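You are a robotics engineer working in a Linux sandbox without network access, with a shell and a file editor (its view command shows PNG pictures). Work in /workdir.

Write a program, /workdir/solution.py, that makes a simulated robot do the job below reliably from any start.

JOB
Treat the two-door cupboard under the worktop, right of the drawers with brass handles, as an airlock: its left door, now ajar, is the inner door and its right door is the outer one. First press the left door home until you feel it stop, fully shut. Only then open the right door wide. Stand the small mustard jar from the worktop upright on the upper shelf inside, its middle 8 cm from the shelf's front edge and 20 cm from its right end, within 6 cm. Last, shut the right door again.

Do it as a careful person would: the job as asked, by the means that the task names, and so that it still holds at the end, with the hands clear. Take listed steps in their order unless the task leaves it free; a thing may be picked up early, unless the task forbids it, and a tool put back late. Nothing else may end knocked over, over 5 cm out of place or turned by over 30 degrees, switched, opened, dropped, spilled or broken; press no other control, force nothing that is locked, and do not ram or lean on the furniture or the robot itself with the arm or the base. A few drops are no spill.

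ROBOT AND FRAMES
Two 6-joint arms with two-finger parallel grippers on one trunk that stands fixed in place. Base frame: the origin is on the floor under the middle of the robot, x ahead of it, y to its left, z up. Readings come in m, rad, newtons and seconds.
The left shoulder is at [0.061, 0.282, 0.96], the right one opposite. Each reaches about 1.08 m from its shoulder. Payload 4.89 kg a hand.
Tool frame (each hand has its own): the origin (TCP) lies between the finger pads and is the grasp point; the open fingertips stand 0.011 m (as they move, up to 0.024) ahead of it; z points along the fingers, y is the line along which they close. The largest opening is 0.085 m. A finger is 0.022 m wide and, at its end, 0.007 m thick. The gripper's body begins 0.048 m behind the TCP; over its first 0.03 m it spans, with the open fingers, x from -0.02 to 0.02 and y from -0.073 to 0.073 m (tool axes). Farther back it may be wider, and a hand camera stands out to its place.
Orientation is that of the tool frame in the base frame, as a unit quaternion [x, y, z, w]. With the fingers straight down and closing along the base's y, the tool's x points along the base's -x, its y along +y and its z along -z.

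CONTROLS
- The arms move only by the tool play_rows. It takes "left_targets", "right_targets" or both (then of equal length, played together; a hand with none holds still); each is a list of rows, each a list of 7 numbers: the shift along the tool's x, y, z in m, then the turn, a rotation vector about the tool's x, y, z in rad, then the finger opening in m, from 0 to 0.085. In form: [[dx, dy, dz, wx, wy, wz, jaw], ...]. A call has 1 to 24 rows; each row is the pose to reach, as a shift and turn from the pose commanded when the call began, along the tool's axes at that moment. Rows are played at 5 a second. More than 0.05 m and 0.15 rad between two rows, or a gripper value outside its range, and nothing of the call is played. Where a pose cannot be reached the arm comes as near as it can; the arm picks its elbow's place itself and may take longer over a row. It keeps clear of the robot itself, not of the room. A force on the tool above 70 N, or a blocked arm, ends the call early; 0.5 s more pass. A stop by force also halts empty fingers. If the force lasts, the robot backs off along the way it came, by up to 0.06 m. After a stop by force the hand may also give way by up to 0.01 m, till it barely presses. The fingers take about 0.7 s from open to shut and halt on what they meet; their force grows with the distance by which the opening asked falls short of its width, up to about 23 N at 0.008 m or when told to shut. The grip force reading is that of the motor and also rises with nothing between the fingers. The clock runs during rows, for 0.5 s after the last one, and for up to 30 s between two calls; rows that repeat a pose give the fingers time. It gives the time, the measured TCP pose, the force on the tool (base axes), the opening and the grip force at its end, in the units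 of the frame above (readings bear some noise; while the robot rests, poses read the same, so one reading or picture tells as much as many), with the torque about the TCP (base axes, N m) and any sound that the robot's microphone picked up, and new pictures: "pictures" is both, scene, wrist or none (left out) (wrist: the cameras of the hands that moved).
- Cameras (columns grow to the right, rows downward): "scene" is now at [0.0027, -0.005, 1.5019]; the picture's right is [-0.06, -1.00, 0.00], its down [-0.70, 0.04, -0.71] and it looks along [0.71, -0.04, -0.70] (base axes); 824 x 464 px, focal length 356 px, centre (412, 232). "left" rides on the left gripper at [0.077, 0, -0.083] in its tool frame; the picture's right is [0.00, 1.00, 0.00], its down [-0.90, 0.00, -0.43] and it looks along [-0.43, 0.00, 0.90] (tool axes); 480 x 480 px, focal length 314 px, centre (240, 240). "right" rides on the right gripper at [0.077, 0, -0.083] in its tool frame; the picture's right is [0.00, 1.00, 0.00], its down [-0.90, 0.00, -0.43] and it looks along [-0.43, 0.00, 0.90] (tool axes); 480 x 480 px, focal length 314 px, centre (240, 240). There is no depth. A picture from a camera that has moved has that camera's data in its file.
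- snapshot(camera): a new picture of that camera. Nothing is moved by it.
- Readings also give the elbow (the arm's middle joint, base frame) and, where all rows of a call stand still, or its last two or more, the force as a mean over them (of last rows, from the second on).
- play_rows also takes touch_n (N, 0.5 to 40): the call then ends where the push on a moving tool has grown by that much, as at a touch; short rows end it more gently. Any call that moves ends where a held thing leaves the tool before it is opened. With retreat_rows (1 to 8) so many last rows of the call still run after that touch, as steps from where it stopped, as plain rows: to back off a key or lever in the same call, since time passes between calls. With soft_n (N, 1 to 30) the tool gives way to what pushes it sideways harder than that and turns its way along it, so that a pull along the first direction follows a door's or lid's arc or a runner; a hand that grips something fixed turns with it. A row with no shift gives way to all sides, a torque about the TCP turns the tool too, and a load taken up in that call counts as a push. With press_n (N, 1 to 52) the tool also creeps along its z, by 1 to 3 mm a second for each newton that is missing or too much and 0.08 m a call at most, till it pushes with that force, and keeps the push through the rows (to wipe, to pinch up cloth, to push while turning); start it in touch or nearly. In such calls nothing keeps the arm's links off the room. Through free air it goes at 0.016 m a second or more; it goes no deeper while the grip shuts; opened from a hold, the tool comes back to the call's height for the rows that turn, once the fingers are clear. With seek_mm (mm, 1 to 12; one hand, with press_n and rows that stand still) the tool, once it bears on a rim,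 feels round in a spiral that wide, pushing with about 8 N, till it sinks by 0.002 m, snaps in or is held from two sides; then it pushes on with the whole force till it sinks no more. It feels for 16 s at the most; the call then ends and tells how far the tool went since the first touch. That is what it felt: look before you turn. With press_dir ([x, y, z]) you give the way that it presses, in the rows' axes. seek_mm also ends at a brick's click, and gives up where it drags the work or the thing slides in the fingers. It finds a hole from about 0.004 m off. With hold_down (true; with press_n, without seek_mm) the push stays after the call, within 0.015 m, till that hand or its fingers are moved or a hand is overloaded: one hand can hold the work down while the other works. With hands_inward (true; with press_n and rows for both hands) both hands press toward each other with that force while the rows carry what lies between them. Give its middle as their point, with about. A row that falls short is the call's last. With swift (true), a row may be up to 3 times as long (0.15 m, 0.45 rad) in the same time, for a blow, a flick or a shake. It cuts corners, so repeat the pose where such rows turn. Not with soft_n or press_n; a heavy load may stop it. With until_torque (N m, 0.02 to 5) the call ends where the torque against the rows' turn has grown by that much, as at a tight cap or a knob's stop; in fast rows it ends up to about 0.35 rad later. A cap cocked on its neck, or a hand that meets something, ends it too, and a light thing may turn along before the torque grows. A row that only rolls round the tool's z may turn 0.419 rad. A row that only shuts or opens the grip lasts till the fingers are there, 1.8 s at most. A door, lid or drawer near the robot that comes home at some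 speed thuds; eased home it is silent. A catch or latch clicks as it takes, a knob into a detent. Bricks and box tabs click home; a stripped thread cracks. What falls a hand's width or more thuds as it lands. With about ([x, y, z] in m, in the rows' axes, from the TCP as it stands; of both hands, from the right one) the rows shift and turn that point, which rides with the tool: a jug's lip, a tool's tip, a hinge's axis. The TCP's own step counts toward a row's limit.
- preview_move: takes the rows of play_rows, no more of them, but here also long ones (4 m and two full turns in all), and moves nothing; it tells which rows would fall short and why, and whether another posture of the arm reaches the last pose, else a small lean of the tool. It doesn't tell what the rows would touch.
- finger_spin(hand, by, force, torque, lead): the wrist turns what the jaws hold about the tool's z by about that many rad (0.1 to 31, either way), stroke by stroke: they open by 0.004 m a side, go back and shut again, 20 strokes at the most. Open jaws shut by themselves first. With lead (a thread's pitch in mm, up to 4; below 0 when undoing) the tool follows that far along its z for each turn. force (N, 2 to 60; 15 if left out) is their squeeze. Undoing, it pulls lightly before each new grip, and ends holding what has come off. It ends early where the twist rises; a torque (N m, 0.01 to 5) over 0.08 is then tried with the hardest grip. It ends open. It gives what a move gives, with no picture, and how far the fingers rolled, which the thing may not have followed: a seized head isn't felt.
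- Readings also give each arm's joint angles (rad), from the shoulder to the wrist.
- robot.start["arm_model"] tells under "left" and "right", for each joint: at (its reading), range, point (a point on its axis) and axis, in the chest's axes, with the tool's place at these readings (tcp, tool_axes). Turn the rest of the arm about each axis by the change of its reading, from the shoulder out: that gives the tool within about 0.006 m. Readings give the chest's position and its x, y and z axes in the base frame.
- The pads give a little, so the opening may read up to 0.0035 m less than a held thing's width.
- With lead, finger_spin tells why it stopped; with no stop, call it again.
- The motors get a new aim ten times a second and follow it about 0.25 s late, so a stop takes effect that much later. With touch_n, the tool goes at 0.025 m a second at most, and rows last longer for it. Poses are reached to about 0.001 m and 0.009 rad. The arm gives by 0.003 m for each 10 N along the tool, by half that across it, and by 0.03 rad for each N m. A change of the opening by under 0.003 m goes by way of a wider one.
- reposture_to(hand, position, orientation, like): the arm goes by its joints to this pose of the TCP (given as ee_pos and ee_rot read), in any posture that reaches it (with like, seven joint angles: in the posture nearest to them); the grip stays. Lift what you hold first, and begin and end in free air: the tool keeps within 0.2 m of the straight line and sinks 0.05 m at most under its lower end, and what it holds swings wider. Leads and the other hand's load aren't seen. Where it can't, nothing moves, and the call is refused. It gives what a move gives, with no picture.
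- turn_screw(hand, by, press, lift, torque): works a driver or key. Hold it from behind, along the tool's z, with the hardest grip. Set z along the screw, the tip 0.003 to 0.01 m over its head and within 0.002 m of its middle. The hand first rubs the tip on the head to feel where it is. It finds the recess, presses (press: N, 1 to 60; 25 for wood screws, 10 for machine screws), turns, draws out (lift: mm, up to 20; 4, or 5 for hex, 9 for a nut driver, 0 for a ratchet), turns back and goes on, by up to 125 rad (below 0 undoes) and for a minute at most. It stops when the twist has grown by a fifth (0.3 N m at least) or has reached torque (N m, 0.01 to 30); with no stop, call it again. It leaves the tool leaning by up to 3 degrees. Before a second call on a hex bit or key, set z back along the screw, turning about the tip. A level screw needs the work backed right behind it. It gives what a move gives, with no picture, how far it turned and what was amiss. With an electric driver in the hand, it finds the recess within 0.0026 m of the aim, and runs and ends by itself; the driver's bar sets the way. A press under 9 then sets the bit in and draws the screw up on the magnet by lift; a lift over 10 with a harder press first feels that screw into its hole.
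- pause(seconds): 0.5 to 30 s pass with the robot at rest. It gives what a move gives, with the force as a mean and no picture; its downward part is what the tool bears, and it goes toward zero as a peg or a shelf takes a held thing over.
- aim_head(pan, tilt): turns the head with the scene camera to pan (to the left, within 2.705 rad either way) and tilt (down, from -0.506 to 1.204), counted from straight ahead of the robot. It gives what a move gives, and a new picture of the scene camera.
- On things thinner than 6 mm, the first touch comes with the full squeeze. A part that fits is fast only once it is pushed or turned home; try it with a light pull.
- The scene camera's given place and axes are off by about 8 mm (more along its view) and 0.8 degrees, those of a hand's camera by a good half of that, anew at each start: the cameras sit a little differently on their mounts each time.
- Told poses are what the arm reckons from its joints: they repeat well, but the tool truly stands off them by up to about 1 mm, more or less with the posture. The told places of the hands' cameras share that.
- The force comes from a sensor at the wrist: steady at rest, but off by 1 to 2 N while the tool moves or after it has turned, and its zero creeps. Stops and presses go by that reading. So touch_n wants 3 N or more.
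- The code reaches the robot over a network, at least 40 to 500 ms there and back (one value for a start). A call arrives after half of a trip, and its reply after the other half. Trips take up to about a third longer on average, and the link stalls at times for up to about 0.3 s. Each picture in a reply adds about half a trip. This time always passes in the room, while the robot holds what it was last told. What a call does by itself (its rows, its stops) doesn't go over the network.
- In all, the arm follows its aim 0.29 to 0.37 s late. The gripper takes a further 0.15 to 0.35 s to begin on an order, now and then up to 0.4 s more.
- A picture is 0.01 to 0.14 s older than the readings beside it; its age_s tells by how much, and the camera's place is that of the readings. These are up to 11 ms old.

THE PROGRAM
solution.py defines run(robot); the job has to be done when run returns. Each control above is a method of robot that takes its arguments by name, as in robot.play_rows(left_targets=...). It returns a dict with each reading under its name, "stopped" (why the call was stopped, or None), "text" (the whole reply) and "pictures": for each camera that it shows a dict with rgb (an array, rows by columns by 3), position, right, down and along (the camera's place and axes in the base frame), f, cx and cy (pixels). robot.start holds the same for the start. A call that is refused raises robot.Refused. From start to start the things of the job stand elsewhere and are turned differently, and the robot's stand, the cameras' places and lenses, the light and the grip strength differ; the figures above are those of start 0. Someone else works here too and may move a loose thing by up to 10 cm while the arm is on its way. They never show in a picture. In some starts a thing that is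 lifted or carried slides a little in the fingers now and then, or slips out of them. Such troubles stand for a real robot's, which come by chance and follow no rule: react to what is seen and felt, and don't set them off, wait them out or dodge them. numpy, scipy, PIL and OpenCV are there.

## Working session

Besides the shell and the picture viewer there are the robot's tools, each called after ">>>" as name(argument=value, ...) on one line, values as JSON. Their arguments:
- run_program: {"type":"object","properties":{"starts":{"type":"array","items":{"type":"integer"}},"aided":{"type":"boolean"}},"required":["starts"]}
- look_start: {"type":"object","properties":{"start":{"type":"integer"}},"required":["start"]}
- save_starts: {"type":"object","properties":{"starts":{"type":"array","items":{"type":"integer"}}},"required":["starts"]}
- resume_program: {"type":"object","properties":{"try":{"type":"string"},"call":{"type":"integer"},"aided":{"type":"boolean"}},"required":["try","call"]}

Start 0 reads:
time: 0.0
left_ee_pos: [0.6196, 0.2881, 1.1279]
left_ee_rot: [0.001, 1.0, 0.0, 0.0]
left_force: [0.0, 0.0, 0.0]
left_ft_torque: [0.0, 0.0, 0.0]
left_opening: 0.0851
left_grasp_force: 0.0
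left_joint angles: [-0.003, 0.159, 0.0, 1.436, 1.595, 1.571, -0.005]
left_elbow: [0.1271, 0.4131, 1.38]
right_ee_pos: [0.5761, -0.2293, 1.1478]
right_ee_rot: [0.001, 1.0, 0.0, 0.001]
right_force: [0.0, 0.0, 0.0]
right_ft_torque: [0.0, 0.0, 0.0]
right_opening: 0.0851
right_grasp_force: 0.1
right_joint angles: [0.108, 0.098, 0.0, 1.456, 1.555, 1.573, 0.11]
right_elbow: [0.0999, -0.4091, 1.3829]
chest position: [-0.0001, -0.0002, 0.96]
chest axes: [[1.0, -0.0002, 0.0], [0.0002, 1.0, 0.0], [0.0, 0.0, 1.0]]
head pan, tilt: [-0.056, 0.782]
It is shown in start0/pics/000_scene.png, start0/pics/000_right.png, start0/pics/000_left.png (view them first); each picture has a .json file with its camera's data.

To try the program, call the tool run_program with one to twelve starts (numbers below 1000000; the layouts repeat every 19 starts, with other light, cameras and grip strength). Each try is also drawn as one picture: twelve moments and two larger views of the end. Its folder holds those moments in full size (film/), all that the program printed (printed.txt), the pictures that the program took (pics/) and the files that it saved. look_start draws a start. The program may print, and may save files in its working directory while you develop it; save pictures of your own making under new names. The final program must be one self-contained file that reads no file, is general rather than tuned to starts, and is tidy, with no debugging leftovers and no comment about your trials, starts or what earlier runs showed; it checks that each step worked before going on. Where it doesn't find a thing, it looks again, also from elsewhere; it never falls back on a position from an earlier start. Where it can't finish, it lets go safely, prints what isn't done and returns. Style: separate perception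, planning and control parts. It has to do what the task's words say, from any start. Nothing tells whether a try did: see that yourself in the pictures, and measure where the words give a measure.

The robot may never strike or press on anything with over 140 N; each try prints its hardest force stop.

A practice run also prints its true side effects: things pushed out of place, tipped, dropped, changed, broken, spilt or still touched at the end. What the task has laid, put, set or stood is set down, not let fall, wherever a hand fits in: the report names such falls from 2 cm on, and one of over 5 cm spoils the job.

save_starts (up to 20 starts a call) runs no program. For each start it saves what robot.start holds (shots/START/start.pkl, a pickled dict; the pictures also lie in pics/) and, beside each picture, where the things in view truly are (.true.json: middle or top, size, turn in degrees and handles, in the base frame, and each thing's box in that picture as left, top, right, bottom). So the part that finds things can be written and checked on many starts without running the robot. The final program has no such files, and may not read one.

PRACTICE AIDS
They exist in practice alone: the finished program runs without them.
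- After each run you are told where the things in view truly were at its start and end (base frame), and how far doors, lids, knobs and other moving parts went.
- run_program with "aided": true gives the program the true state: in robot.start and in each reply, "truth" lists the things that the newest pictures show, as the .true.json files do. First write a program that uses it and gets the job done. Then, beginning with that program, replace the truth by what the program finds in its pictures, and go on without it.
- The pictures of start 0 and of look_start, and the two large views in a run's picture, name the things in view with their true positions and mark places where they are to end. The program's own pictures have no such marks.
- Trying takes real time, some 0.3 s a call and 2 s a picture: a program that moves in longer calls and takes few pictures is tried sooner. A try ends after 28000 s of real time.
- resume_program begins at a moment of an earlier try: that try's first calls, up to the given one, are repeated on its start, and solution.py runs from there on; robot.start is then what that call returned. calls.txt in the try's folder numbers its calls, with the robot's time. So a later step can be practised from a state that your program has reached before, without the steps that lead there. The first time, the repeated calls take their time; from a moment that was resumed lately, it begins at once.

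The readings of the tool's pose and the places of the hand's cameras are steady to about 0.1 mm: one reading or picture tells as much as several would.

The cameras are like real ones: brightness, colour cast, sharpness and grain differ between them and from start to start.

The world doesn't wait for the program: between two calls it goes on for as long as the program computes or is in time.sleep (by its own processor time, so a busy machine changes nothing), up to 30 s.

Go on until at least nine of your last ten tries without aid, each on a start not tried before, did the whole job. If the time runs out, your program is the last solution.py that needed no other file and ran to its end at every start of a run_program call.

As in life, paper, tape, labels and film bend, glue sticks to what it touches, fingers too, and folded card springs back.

```bash
cd /workdir; ls -laR . | head -50; cat start0/pics/*.json
```

```text
.:
total 16
drwxr-xr-x  4 agent agent 4096 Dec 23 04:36 .
drwxr-xr-x 22 root  root  4096 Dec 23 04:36 ..
drwxr-xr-x  2 agent agent 4096 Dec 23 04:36 pics
drwxr-xr-x  3 agent agent 4096 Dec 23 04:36 start0

./pics:
total 8
drwxr-xr-x 2 agent agent 4096 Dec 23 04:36 .
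drwxr-xr-x 4 agent agent 4096 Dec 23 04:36 ..

./start0:
total 12
drwxr-xr-x 3 agent agent 4096 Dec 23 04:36 .
drwxr-xr-x 4 agent agent 4096 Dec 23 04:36 ..
drwxr-xr-x 2 agent agent 4096 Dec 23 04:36 pics

./start0/pics:
total 1180
drwxr-xr-x 2 agent agent   4096 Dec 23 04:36 .
drwxr-xr-x 3 agent agent   4096 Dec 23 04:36 ..
-rw-r--r-- 1 agent agent    196 Jan  1  1970 000_left.json
-rw-r--r-- 1 agent agent 268355 Jan  1  1970 000_left.png
-rw-r--r-- 1 agent agent    196 Jan  1  1970 000_right.json
-rw-r--r-- 1 agent agent 306533 Jan  1  1970 000_right.png
-rw-r--r-- 1 agent agent    197 Jan  1  1970 000_scene.json
-rw-r--r-- 1 agent agent 606215 Jan  1  1970 000_scene.png
{"position": [0.543, 0.2878, 1.2115], "right": [0.0005, 1.0, -0.0005], "down": [0.9024, -0.0002, 0.4308], "along": [0.4308, -0.0007, -0.9024], "f": 314.2, "cx": 240.0, "cy": 240.0, "age_s": 0.053}{"position": [0.4987, -0.2289, 1.231], "right": [0.0003, 1.0, -0.0016], "down": [0.9017, 0.0004, 0.4322], "along": [0.4322, -0.0015, -0.9017], "f": 314.2, "cx": 240.0, "cy": 240.0, "age_s": 0.043}{"position": [0.0027, -0.005, 1.5019], "right": [-0.0563, -0.9984, 0.0], "down": [-0.7038, 0.0397, -0.7093], "along": [0.7082, -0.04, -0.7049], "f": 356.5, "cx": 412.0, "cy": 232.0, "age_s": 0.025}
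```

View /workdir/start0/pics/000_scene.png

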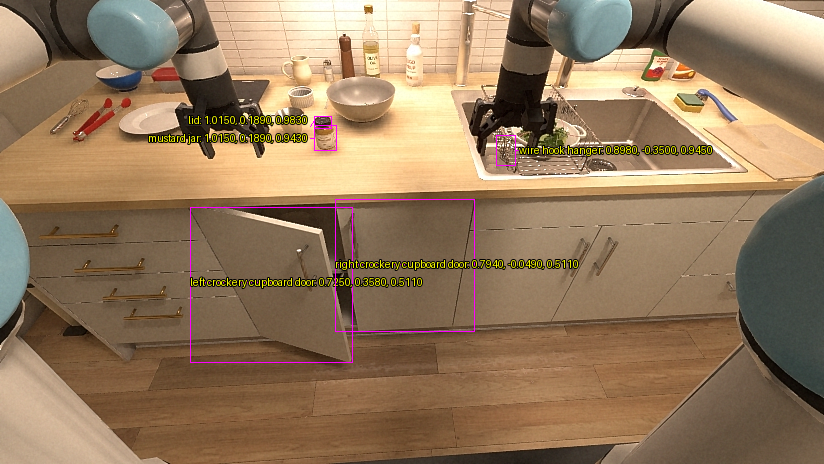

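View /workdir/start0/pics/000_right.png

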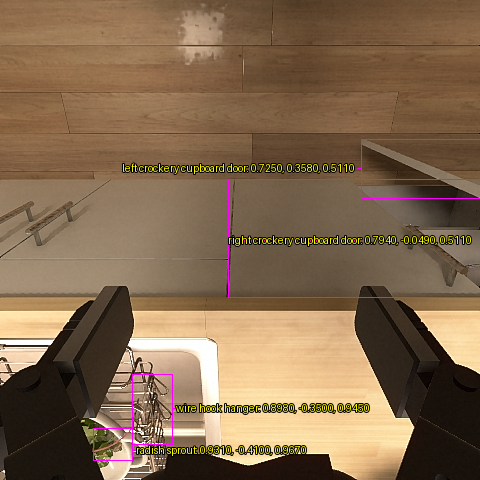

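View /workdir/start0/pics/000_left.png

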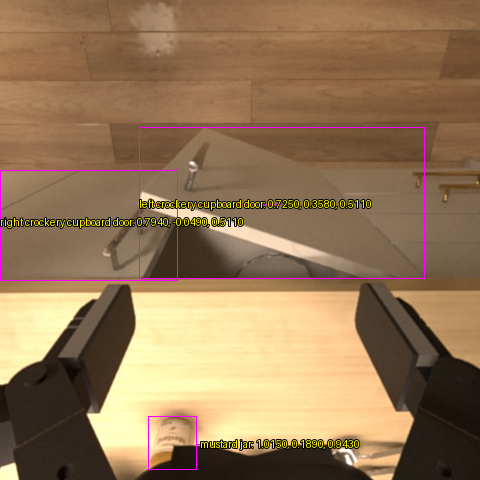

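>>> save_starts(starts=[0,1,2,3,4,5,6,7,8,9,10,11,12,13,14,15,16,17,18])

```text
shots/0: start.pkl, pics/000_scene.true.json, pics/000_right.true.json, pics/000_left.true.json
shots/1: start.pkl, pics/000_scene.true.json, pics/000_right.true.json, pics/000_left.true.json
shots/2: start.pkl, pics/000_scene.true.json, pics/000_right.true.json, pics/000_left.true.json
shots/3: start.pkl, pics/000_scene.true.json, pics/000_right.true.json, pics/000_left.true.json
shots/4: start.pkl, pics/000_scene.true.json, pics/000_right.true.json, pics/000_left.true.json
shots/5: start.pkl, pics/000_scene.true.json, pics/000_right.true.json, pics/000_left.true.json
shots/6: start.pkl, pics/000_scene.true.json, pics/000_right.true.json, pics/000_left.true.json
shots/7: start.pkl, pics/000_scene.true.json, pics/000_right.true.json, pics/000_left.true.json
shots/8: start.pkl, pics/000_scene.true.json, pics/000_right.true.json, pics/000_left.true.json
shots/9: start.pkl, pics/000_scene.true.json, pics/000_right.true.json, pics/000_left.true.json
shots/10: start.pkl, pics/000_scene.true.json, pics/000_right.true.json, pics/000_left.true.json
shots/11: start.pkl, pics/000_scene.true.json, pics/000_right.true.json, pics/000_left.true.json
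shots/12: start.pkl, pics/000_scene.true.json, pics/000_right.true.json, pics/000_left.true.json
shots/13: start.pkl, pics/000_scene.true.json, pics/000_right.true.json, pics/000_left.true.json
shots/14: start.pkl, pics/000_scene.true.json, pics/000_right.true.json, pics/000_left.true.json
shots/15: start.pkl, pics/000_scene.true.json, pics/000_right.true.json, pics/000_left.true.json
shots/16: start.pkl, pics/000_scene.true.json, pics/000_right.true.json, pics/000_left.true.json
shots/17: start.pkl, pics/000_scene.true.json, pics/000_right.true.json, pics/000_left.true.json
shots/18: start.pkl, pics/000_scene.true.json, pics/000_right.true.json, pics/000_left.true.json
```

>>> look_start(start=1)

```text
time: 0.0
left_ee_pos: [0.5895, 0.4266, 1.1406]
left_ee_rot: [0.0, 1.0, 0.0, 0.0]
left_force: [0.0, 0.0, 0.0]
left_ft_torque: [0.0, 0.0, 0.0]
left_opening: 0.0851
left_grasp_force: 0.1
left_joint angles: [-0.269, 0.047, 0.0, 1.527, 1.576, 1.571, -0.269]
left_elbow: [0.0821, 0.4191, 1.385]
right_ee_pos: [0.5452, -0.1314, 1.1066]
right_ee_rot: [0.0, 1.0, 0.001, 0.001]
right_force: [0.0, 0.0, 0.0]
right_ft_torque: [0.0, 0.0, 0.0]
right_opening: 0.0851
right_grasp_force: 0.1
right_joint angles: [0.297, 0.134, 0.0, 1.518, 1.656, 1.571, 0.297]
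right_elbow: [0.1131, -0.3972, 1.3809]
chest position: [-0.0001, 0.0001, 0.96]
chest axes: [[1.0, -0.0002, 0.0], [0.0002, 1.0, 0.0], [0.0, 0.0, 1.0]]
head pan, tilt: [0.499, 0.977]
pictures: runs/002_start1/pics/000_scene.png, runs/002_start1/pics/000_right.png, runs/002_start1/pics/000_left.png
```

```bash
cd /workdir; cat shots/0/pics/000_scene.true.json; echo; cat shots/0/pics/000_right.true.json; echo; python3 -c "
import pickle
s=pickle.load(open('shots/0/start.pkl','rb'))
for k,v in s.items():
    if k=='pictures':
        for c,p in v.items(): print(c,{a:(b if a!='rgb' else b.shape) for a,b in p.items()})
    else: print(k,':',v)
"; nproc; free -g; python3 -c "import cv2, scipy, numpy; print(cv2.__version__, scipy.__version__, numpy.__version__)"; pip list 2>/dev/null
```

```text
{"time_s": 0.0, "things": [{"name": "left crockery cupboard door", "centre": [0.725, 0.358, 0.511], "handles": [[0.629, 0.231, 0.747]], "moves": "turns", "axis": [0.0, 0.0, -1.0], "pivot": [0.785, 0.548, 0.509], "now": 20.0, "shut_open": [0.0, 108.0], "box": [190, 207, 352, 362]}, {"name": "right crockery cupboard door", "centre": [0.794, -0.049, 0.511], "handles": [[0.747, 0.103, 0.747]], "moves": "turns", "axis": [0.0, 0.0, 1.0], "pivot": [0.785, -0.249, 0.509], "now": 0.0, "shut_open": [0.0, 108.0], "box": [335, 199, 474, 331]}, {"name": "mustard jar", "centre": [1.015, 0.189, 0.943], "size": [0.06, 0.06, 0.086], "yaw": -92.0, "tilt": 0, "foot_top_z": [0.9, 0.986], "box": [314, 125, 336, 150]}, {"name": "wire hook hanger", "centre": [0.898, -0.35, 0.945], "size": [0.044, 0.052, 0.078], "yaw": -90.0, "tilt": 5, "foot_top_z": [0.904, 0.985], "box": [496, 135, 515, 165]}, {"name": "lid", "centre": [1.015, 0.189, 0.983], "size": [0.051, 0.051, 0.013], "yaw": -92.0, "tilt": 0, "foot_top_z":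 [0.976, 0.989], "box": [314, 116, 331, 128]}, {"name": "radish sprout", "centre": [0.931, -0.41, 0.967], "size": [0.075, 0.038, 0.013], "yaw": -68.0, "tilt": 19, "foot_top_z": [0.949, 0.986]}]}
{"time_s": 0.0, "things": [{"name": "left crockery cupboard door", "centre": [0.725, 0.358, 0.511], "handles": [[0.629, 0.231, 0.747]], "moves": "turns", "axis": [0.0, 0.0, -1.0], "pivot": [0.785, 0.548, 0.509], "now": 20.0, "shut_open": [0.0, 108.0], "box": [361, 139, 480, 198]}, {"name": "right crockery cupboard door", "centre": [0.794, -0.049, 0.511], "handles": [[0.747, 0.103, 0.747]], "moves": "turns", "axis": [0.0, 0.0, 1.0], "pivot": [0.785, -0.249, 0.509], "now": 0.0, "shut_open": [0.0, 108.0], "box": [228, 179, 480, 297]}, {"name": "mustard jar", "centre": [1.015, 0.189, 0.943], "size": [0.06, 0.06, 0.086], "yaw": -92.0, "tilt": 0, "foot_top_z": [0.9, 0.986]}, {"name": "wire hook hanger", "centre": [0.898, -0.35, 0.945], "size": [0.044, 0.052, 0.078], "yaw": -90.0, "tilt": 5, "foot_top_z": [0.904, 0.985], "box": [132, 374, 172, 444]}, {"name": "lid", "centre": [1.015, 0.189, 0.983], "size": [0.051, 0.051, 0.013], "yaw": -92.0, "tilt": 0, "foot_top_z": [0.976, 0.989]}, {"name": "radish sprout", "centre": [0.931, -0.41, 0.967], "size": [0.075, 0.038, 0.013], "yaw": -68.0, "tilt": 19, "foot_top_z": [0.949, 0.986], "box": [93, 428, 132, 460]}]}
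stopped : None
text : time: 0.0
left_ee_pos: [0.6196, 0.2881, 1.1279]
left_ee_rot: [0.001, 1.0, 0.0, 0.0]
left_force: [0.0, 0.0, 0.0]
left_ft_torque: [0.0, 0.0, 0.0]
left_opening: 0.0851
left_grasp_force: 0.0
left_joint angles: [-0.003, 0.159, 0.0, 1.436, 1.595, 1.571, -0.005]
left_elbow: [0.1271, 0.4131, 1.38]
right_ee_pos: [0.5761, -0.2293, 1.1478]
right_ee_rot: [0.001, 1.0, 0.0, 0.001]
right_force: [0.0, 0.0, 0.0]
right_ft_torque: [0.0, 0.0, 0.0]
right_opening: 0.0851
right_grasp_force: 0.1
right_joint angles: [0.108, 0.098, 0.0, 1.456, 1.555, 1.573, 0.11]
right_elbow: [0.0999, -0.4091, 1.3829]
chest position: [-0.0001, -0.0002, 0.96]
chest axes: [[1.0, -0.0002, 0.0], [0.0002, 1.0, 0.0], [0.0, 0.0, 1.0]]
head pan, tilt: [-0.056, 0.782]
time : 0.0
left_ee_pos : [0.6196, 0.2881, 1.1279]
left_ee_rot : [0.001, 1.0, 0.0, 0.0]
left_force : [0.0, 0.0, 0.0]
left_ft_torque : [0.0, 0.0, 0.0]
left_opening : 0.0851
left_grasp_force : 0.0
left_joint angles : [-0.003, 0.159, 0.0, 1.436, 1.595, 1.571, -0.005]
left_elbow : [0.1271, 0.4131, 1.38]
right_ee_pos : [0.5761, -0.2293, 1.1478]
right_ee_rot : [0.001, 1.0, 0.0, 0.001]
right_force : [0.0, 0.0, 0.0]
right_ft_torque : [0.0, 0.0, 0.0]
right_opening : 0.0851
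right_grasp_force : 0.1
right_joint angles : [0.108, 0.098, 0.0, 1.456, 1.555, 1.573, 0.11]
right_elbow : [0.0999, -0.4091, 1.3829]
chest position : [-0.0001, -0.0002, 0.96]
chest axes : [[1.0, -0.0002, 0.0], [0.0002, 1.0, 0.0], [0.0, 0.0, 1.0]]
head pan, tilt : [-0.056, 0.782]
scene {'position': array([ 0.0027, -0.005 ,  1.5019]), 'right': array([-0.0563, -0.9984,  0.    ]), 'down': array([-0.7038,  0.0397, -0.7093]), 'along': array([ 0.7082, -0.04  , -0.7049]), 'f': 356.5, 'cx': 412.0, 'cy': 232.0, 'age_s': 0.025, 'rgb': (464, 824, 3)}
right {'position': array([ 0.4987, -0.2289,  1.231 ]), 'right': array([ 3.0e-04,  1.0e+00, -1.6e-03]), 'down': array([9.017e-01, 4.000e-04, 4.322e-01]), 'along': array([ 0.4322, -0.0015, -0.9017]), 'f': 314.2, 'cx': 240.0, 'cy': 240.0, 'age_s': 0.043, 'rgb': (480, 480, 3)}
left {'position': array([0.543 , 0.2878, 1.2115]), 'right': array([ 5.e-04,  1.e+00, -5.e-04]), 'down': array([ 9.024e-01, -2.000e-04,  4.308e-01]), 'along': array([ 4.308e-01, -7.000e-04, -9.024e-01]), 'f': 314.2, 'cx': 240.0, 'cy': 240.0, 'age_s': 0.053, 'rgb': (480, 480, 3)}
arm_model : {'left': {'at': [-0.00401, 0.15848, 0.0, 1.43676, 1.59523, 1.57115, -0.00489], 'range': [[-2.96706, 2.96706], [-1.65806, 1.95477], [0.0, 0.0], [0.03491, 2.86234], [-1.15192, 4.76475], [-2.96706, 2.96706], [-3.05433, 3.05433]], 'point': [[0.06, 0.42, 0.0], [0.0606, 0.282, 0.0], [0.0606, 0.282, 0.0], [0.1271, 0.4133, 0.4197], [0.519, 0.4148, 0.4101], [0.5195, 0.2878, 0.4101], [0.6195, 0.2883, 0.3101]], 'axis': [[0.0, 0.0, -1.0], [-0.004, 1.0, 0.0], [0.0, 0.0, 0.0], [-0.004, 1.0, 0.0], [0.004, -1.0, 0.0], [1.0, 0.004, -0.0001], [0.0001, -0.0003, 1.0]], 'slides': [False, False, False, False, False, False, False], 'tcp': [0.6195, 0.2883, 0.168], 'tool_axes': [[-1.0, 0.0009, 0.0001], [0.0009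, 1.0, 0.0003], [-0.0001, 0.0003, -1.0]]}, 'right': {'at': [0.10873, 0.09774, 0.0, 1.45595, 1.55491, 1.57167, 0.10943], 'range': [[-2.96706, 2.96706], [-1.65806, 1.95477], [0.0, 0.0], [0.03491, 2.86234], [-1.15192, 4.76475], [-2.96706, 2.96706], [-3.05433, 3.05433]], 'point': [[0.06, -0.42, 0.0], [0.045, -0.2828, 0.0], [0.045, -0.2828, 0.0], [0.1005, -0.4085, 0.423], [0.4901, -0.366, 0.4297], [0.4763, -0.2398, 0.4297], [0.5758, -0.229, 0.3298]], 'axis': [[0.0, 0.0, 1.0], [-0.1085, 0.9941, 0.0], [0.0, 0.0, 0.0], [-0.1085, 0.9941, 0.0], [0.1085, -0.9941, 0.0], [-0.9941, -0.1085, -0.0012], [0.0013, -0.0008, -1.0]], 'slides': [False, False, False, False, False, False, False], 'tcp': [0.576, -0.2291, 0.1878], 'tool_axes': [[-1.0, 0.0008, -0.0013], [0.0008, 1.0, -0.0008], [0.0013, -0.0008, -1.0]]}}
2
               total        used        free      shared  buff/cache   available
Mem:               3           0           3           0           0           3
Swap:              0           0           0
4.12.0 1.16.1 2.3.5
```

View /workdir/runs/002_start1/pics/000_scene.png

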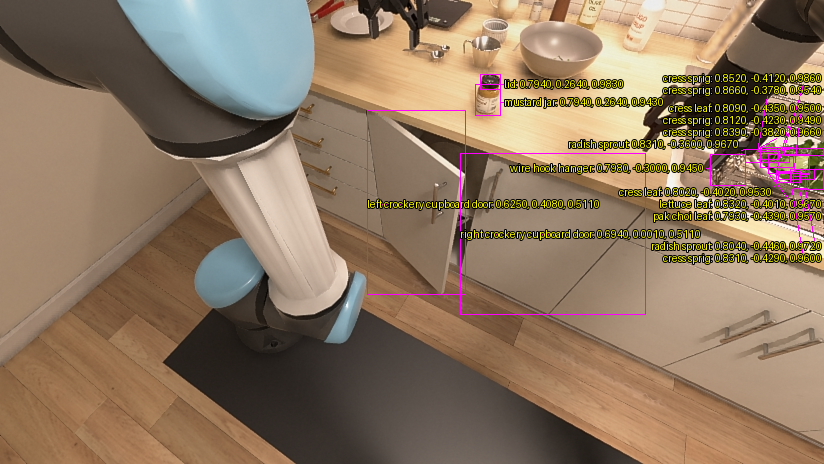

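```bash
cd /workdir; cat > tab.py <<'E'
import pickle,json,sys,numpy as np
for i in map(int,sys.argv[1:]):
    s=pickle.load(open(f'shots/{i}/start.pkl','rb'))
    th={}
    for c in ['scene','left','right']:
        for t in json.load(open(f'shots/{i}/pics/000_{c}.true.json'))['things']: th[t['name']]=t
    L=th.get('left crockery cupboard door');R=th.get('right crockery cupboard door');J=th.get('mustard jar')
    print(i,'Lp',L and L['pivot'],L and L['now'],L and L['handles'],'Rp',R and R['pivot'],R and R['handles'],'J',J and (J['centre'],J['size'],J['yaw']),'head',s['head pan, tilt'],'f',s['pictures']['scene']['f'],s['pictures']['left']['f'],'L',s['left_ee_pos'],'R',s['right_ee_pos'], s['chest position'])
E
python3 tab.py $(seq 0 18)
python3 -c "
import pickle,cv2,numpy as np
ims=[pickle.load(open(f'shots/{i}/start.pkl','rb'))['pictures']['scene']['rgb'] for i in range(19)]
ims.append(ims[0]*0)
for k in range(0,20,10):
    g=np.vstack([np.hstack(ims[k+2*r:k+2*r+2]) for r in range(5)])
    cv2.imwrite(f'm{k}.png',g[...,::-1])
"
```

```text
0 Lp [0.785, 0.548, 0.509] 20.0 [[0.629, 0.231, 0.747]] Rp [0.785, -0.249, 0.509] [[0.747, 0.103, 0.747]] J ([1.015, 0.189, 0.943], [0.06, 0.06, 0.086], -92.0) head [-0.056, 0.782] f 356.5 314.2 L [0.6196, 0.2881, 1.1279] R [0.5761, -0.2293, 1.1478] [-0.0001, -0.0002, 0.96]
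1 Lp [0.685, 0.598, 0.509] 20.0 [[0.529, 0.281, 0.747]] Rp [0.685, -0.199, 0.509] [[0.647, 0.153, 0.747]] J ([0.794, 0.264, 0.943], [0.06, 0.06, 0.086], -113.0) head [0.499, 0.977] f 332.1 314.2 L [0.5895, 0.4266, 1.1406] R [0.5452, -0.1314, 1.1066] [-0.0001, 0.0001, 0.96]
2 Lp [0.735, 0.548, 0.509] 20.0 [[0.579, 0.231, 0.747]] Rp [0.735, -0.249, 0.509] [[0.697, 0.103, 0.747]] J ([0.847, 0.17, 0.943], [0.06, 0.06, 0.086], 80.0) head [-0.01, 0.915] f 331.9 314.2 L [0.471, 0.3047, 1.1678] R [0.5218, -0.205, 1.1338] [-0.0, -0.0001, 0.96]
3 Lp [0.785, 0.549, 0.509] 20.0 [[0.629, 0.231, 0.747]] Rp [0.785, -0.248, 0.509] [[0.747, 0.104, 0.747]] J ([0.894, 0.121, 0.943], [0.06, 0.06, 0.086], -126.0) head [0.319, 0.778] f 299.1 314.2 L [0.5672, 0.2405, 1.1108] R [0.4614, -0.1101, 1.1797] [-0.0001, -0.0002, 0.9598]
4 Lp [0.685, 0.599, 0.509] 20.0 [[0.529, 0.281, 0.747]] Rp [0.685, -0.198, 0.509] [[0.647, 0.154, 0.747]] J ([0.899, 0.159, 0.943], [0.06, 0.06, 0.086], 33.0) head [0.298, 0.799] f 289.3 314.2 L [0.4666, 0.3106, 1.1883] R [0.5421, -0.1431, 1.1233] [0.0001, 0.0, 0.9601]
5 Lp [0.685, 0.548, 0.509] 20.0 [[0.529, 0.231, 0.747]] Rp [0.685, -0.249, 0.509] [[0.647, 0.103, 0.747]] J ([0.869, 0.208, 0.943], [0.06, 0.06, 0.086], -139.0) head [0.122, 0.756] f 367.0 314.2 L [0.5919, 0.302, 1.1309] R [0.6086, -0.2213, 1.1025] [-0.0, -0.0001, 0.9601]
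6 Lp [0.685, 0.549, 0.509] 20.0 [[0.529, 0.231, 0.747]] Rp [0.685, -0.248, 0.509] [[0.647, 0.104, 0.747]] J ([0.79, 0.137, 0.943], [0.06, 0.06, 0.086], 153.0) head [-0.024, 0.787] f 311.4 314.2 L [0.4669, 0.3104, 1.1555] R [0.5431, -0.1397, 1.1331] [-0.0, 0.0001, 0.96]
7 Lp [0.785, 0.549, 0.509] 20.0 [[0.629, 0.231, 0.747]] Rp [0.785, -0.248, 0.509] [[0.747, 0.104, 0.747]] J ([0.989, 0.262, 0.943], [0.06, 0.06, 0.086], -22.0) head [0.25, 0.888] f 314.3 314.2 L [0.493, 0.2671, 1.1344] R [0.5459, -0.1278, 1.1492] [-0.0001, 0.0001, 0.9599]
8 Lp [0.835, 0.549, 0.509] 20.0 [[0.679, 0.231, 0.747]] Rp [0.835, -0.248, 0.509] [[0.797, 0.104, 0.747]] J ([1.062, 0.275, 0.943], [0.06, 0.06, 0.086], 119.0) head [0.016, 0.843] f 356.5 314.2 L [0.5825, 0.318, 1.1096] R [0.4536, -0.1387, 1.2005] [-0.0, 0.0002, 0.96]
9 Lp [0.735, 0.548, 0.509] 20.0 [[0.579, 0.231, 0.747]] Rp [0.735, -0.249, 0.509] [[0.697, 0.103, 0.747]] J ([0.88, 0.251, 0.943], [0.06, 0.06, 0.086], 155.0) head [0.251, 0.771] f 344.2 314.2 L [0.5876, 0.3117, 1.1113] R [0.5309, -0.178, 1.1083] [-0.0, 0.0001, 0.9599]
10 Lp [0.685, 0.599, 0.509] 20.0 [[0.529, 0.281, 0.747]] Rp [0.685, -0.198, 0.509] [[0.647, 0.154, 0.747]] J ([0.778, 0.255, 0.943], [0.06, 0.06, 0.086], 45.0) head [0.394, 0.922] f 383.3 314.2 L [0.5403, 0.4262, 1.1763] R [0.5485, -0.1142, 1.1344] [-0.0002, -0.0001, 0.96]
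11 Lp [0.685, 0.599, 0.509] 20.0 [[0.529, 0.281, 0.747]] Rp [0.685, -0.198, 0.509] [[0.647, 0.154, 0.747]] J ([0.903, 0.107, 0.943], [0.06, 0.06, 0.086], 66.0) head [0.066, 0.799] f 352.6 314.2 L [0.6092, 0.3597, 1.121] R [0.4664, -0.0871, 1.1524] [-0.0001, 0.0, 0.9599]
12 Lp [0.735, 0.548, 0.509] 20.0 [[0.579, 0.231, 0.747]] Rp [0.735, -0.249, 0.509] [[0.697, 0.103, 0.747]] J ([0.841, 0.122, 0.943], [0.06, 0.06, 0.086], -138.0) head [0.115, 0.754] f 346.3 314.2 L [0.5821, 0.2463, 1.1635] R [0.5151, -0.221, 1.1955] [-0.0, 0.0, 0.9599]
13 Lp [0.785, 0.548, 0.509] 20.0 [[0.629, 0.231, 0.747]] Rp [0.785, -0.249, 0.509] [[0.747, 0.103, 0.747]] J ([0.922, 0.247, 0.943], [0.06, 0.06, 0.086], -72.0) head [0.059, 0.747] f 303.7 314.2 L [0.5973, 0.3521, 1.0977] R [0.5415, -0.1442, 1.0928] [0.0001, 0.0, 0.9599]
14 Lp [0.685, 0.599, 0.509] 20.0 [[0.529, 0.281, 0.747]] Rp [0.685, -0.198, 0.509] [[0.647, 0.154, 0.747]] J ([0.822, 0.253, 0.943], [0.06, 0.06, 0.086], -106.0) head [0.058, 0.871] f 371.5 314.2 L [0.6126, 0.4584, 1.1157] R [0.4718, -0.0519, 1.1099] [0.0, -0.0001, 0.9599]
15 Lp [0.635, 0.648, 0.509] 20.0 [[0.479, 0.331, 0.747]] Rp [0.635, -0.149, 0.509] [[0.597, 0.203, 0.747]] J ([0.793, 0.303, 0.943], [0.06, 0.06, 0.086], 93.0) head [0.3, 0.852] f 360.2 314.2 L [0.5416, 0.4374, 1.1315] R [0.4719, -0.0492, 1.1485] [-0.0002, -0.0001, 0.9599]
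16 Lp [0.685, 0.599, 0.509] 20.0 [[0.529, 0.281, 0.747]] Rp [0.685, -0.198, 0.509] [[0.647, 0.154, 0.747]] J ([0.889, 0.27, 0.943], [0.06, 0.06, 0.086], -172.0) head [0.253, 0.873] f 376.1 314.2 L [0.5323, 0.4119, 1.1002] R [0.4691, -0.0712, 1.1355] [0.0001, -0.0002, 0.9601]
17 Lp [0.785, 0.598, 0.509] 20.0 [[0.629, 0.281, 0.747]] Rp [0.785, -0.199, 0.509] [[0.747, 0.153, 0.747]] J ([0.896, 0.17, 0.943], [0.06, 0.06, 0.086], -131.0) head [0.082, 0.864] f 295.1 314.2 L [0.4924, 0.2675, 1.1873] R [0.4679, -0.0769, 1.1894] [0.0, -0.0001, 0.96]
18 Lp [0.785, 0.498, 0.509] 20.0 [[0.629, 0.181, 0.747]] Rp [0.785, -0.299, 0.509] [[0.747, 0.053, 0.747]] J ([0.893, 0.099, 0.943], [0.06, 0.06, 0.086], 41.0) head [-0.122, 0.766] f 342.5 314.2 L [0.5303, 0.1807, 1.1002] R [0.5342, -0.169, 1.1164] [-0.0001, -0.0001, 0.96]
```

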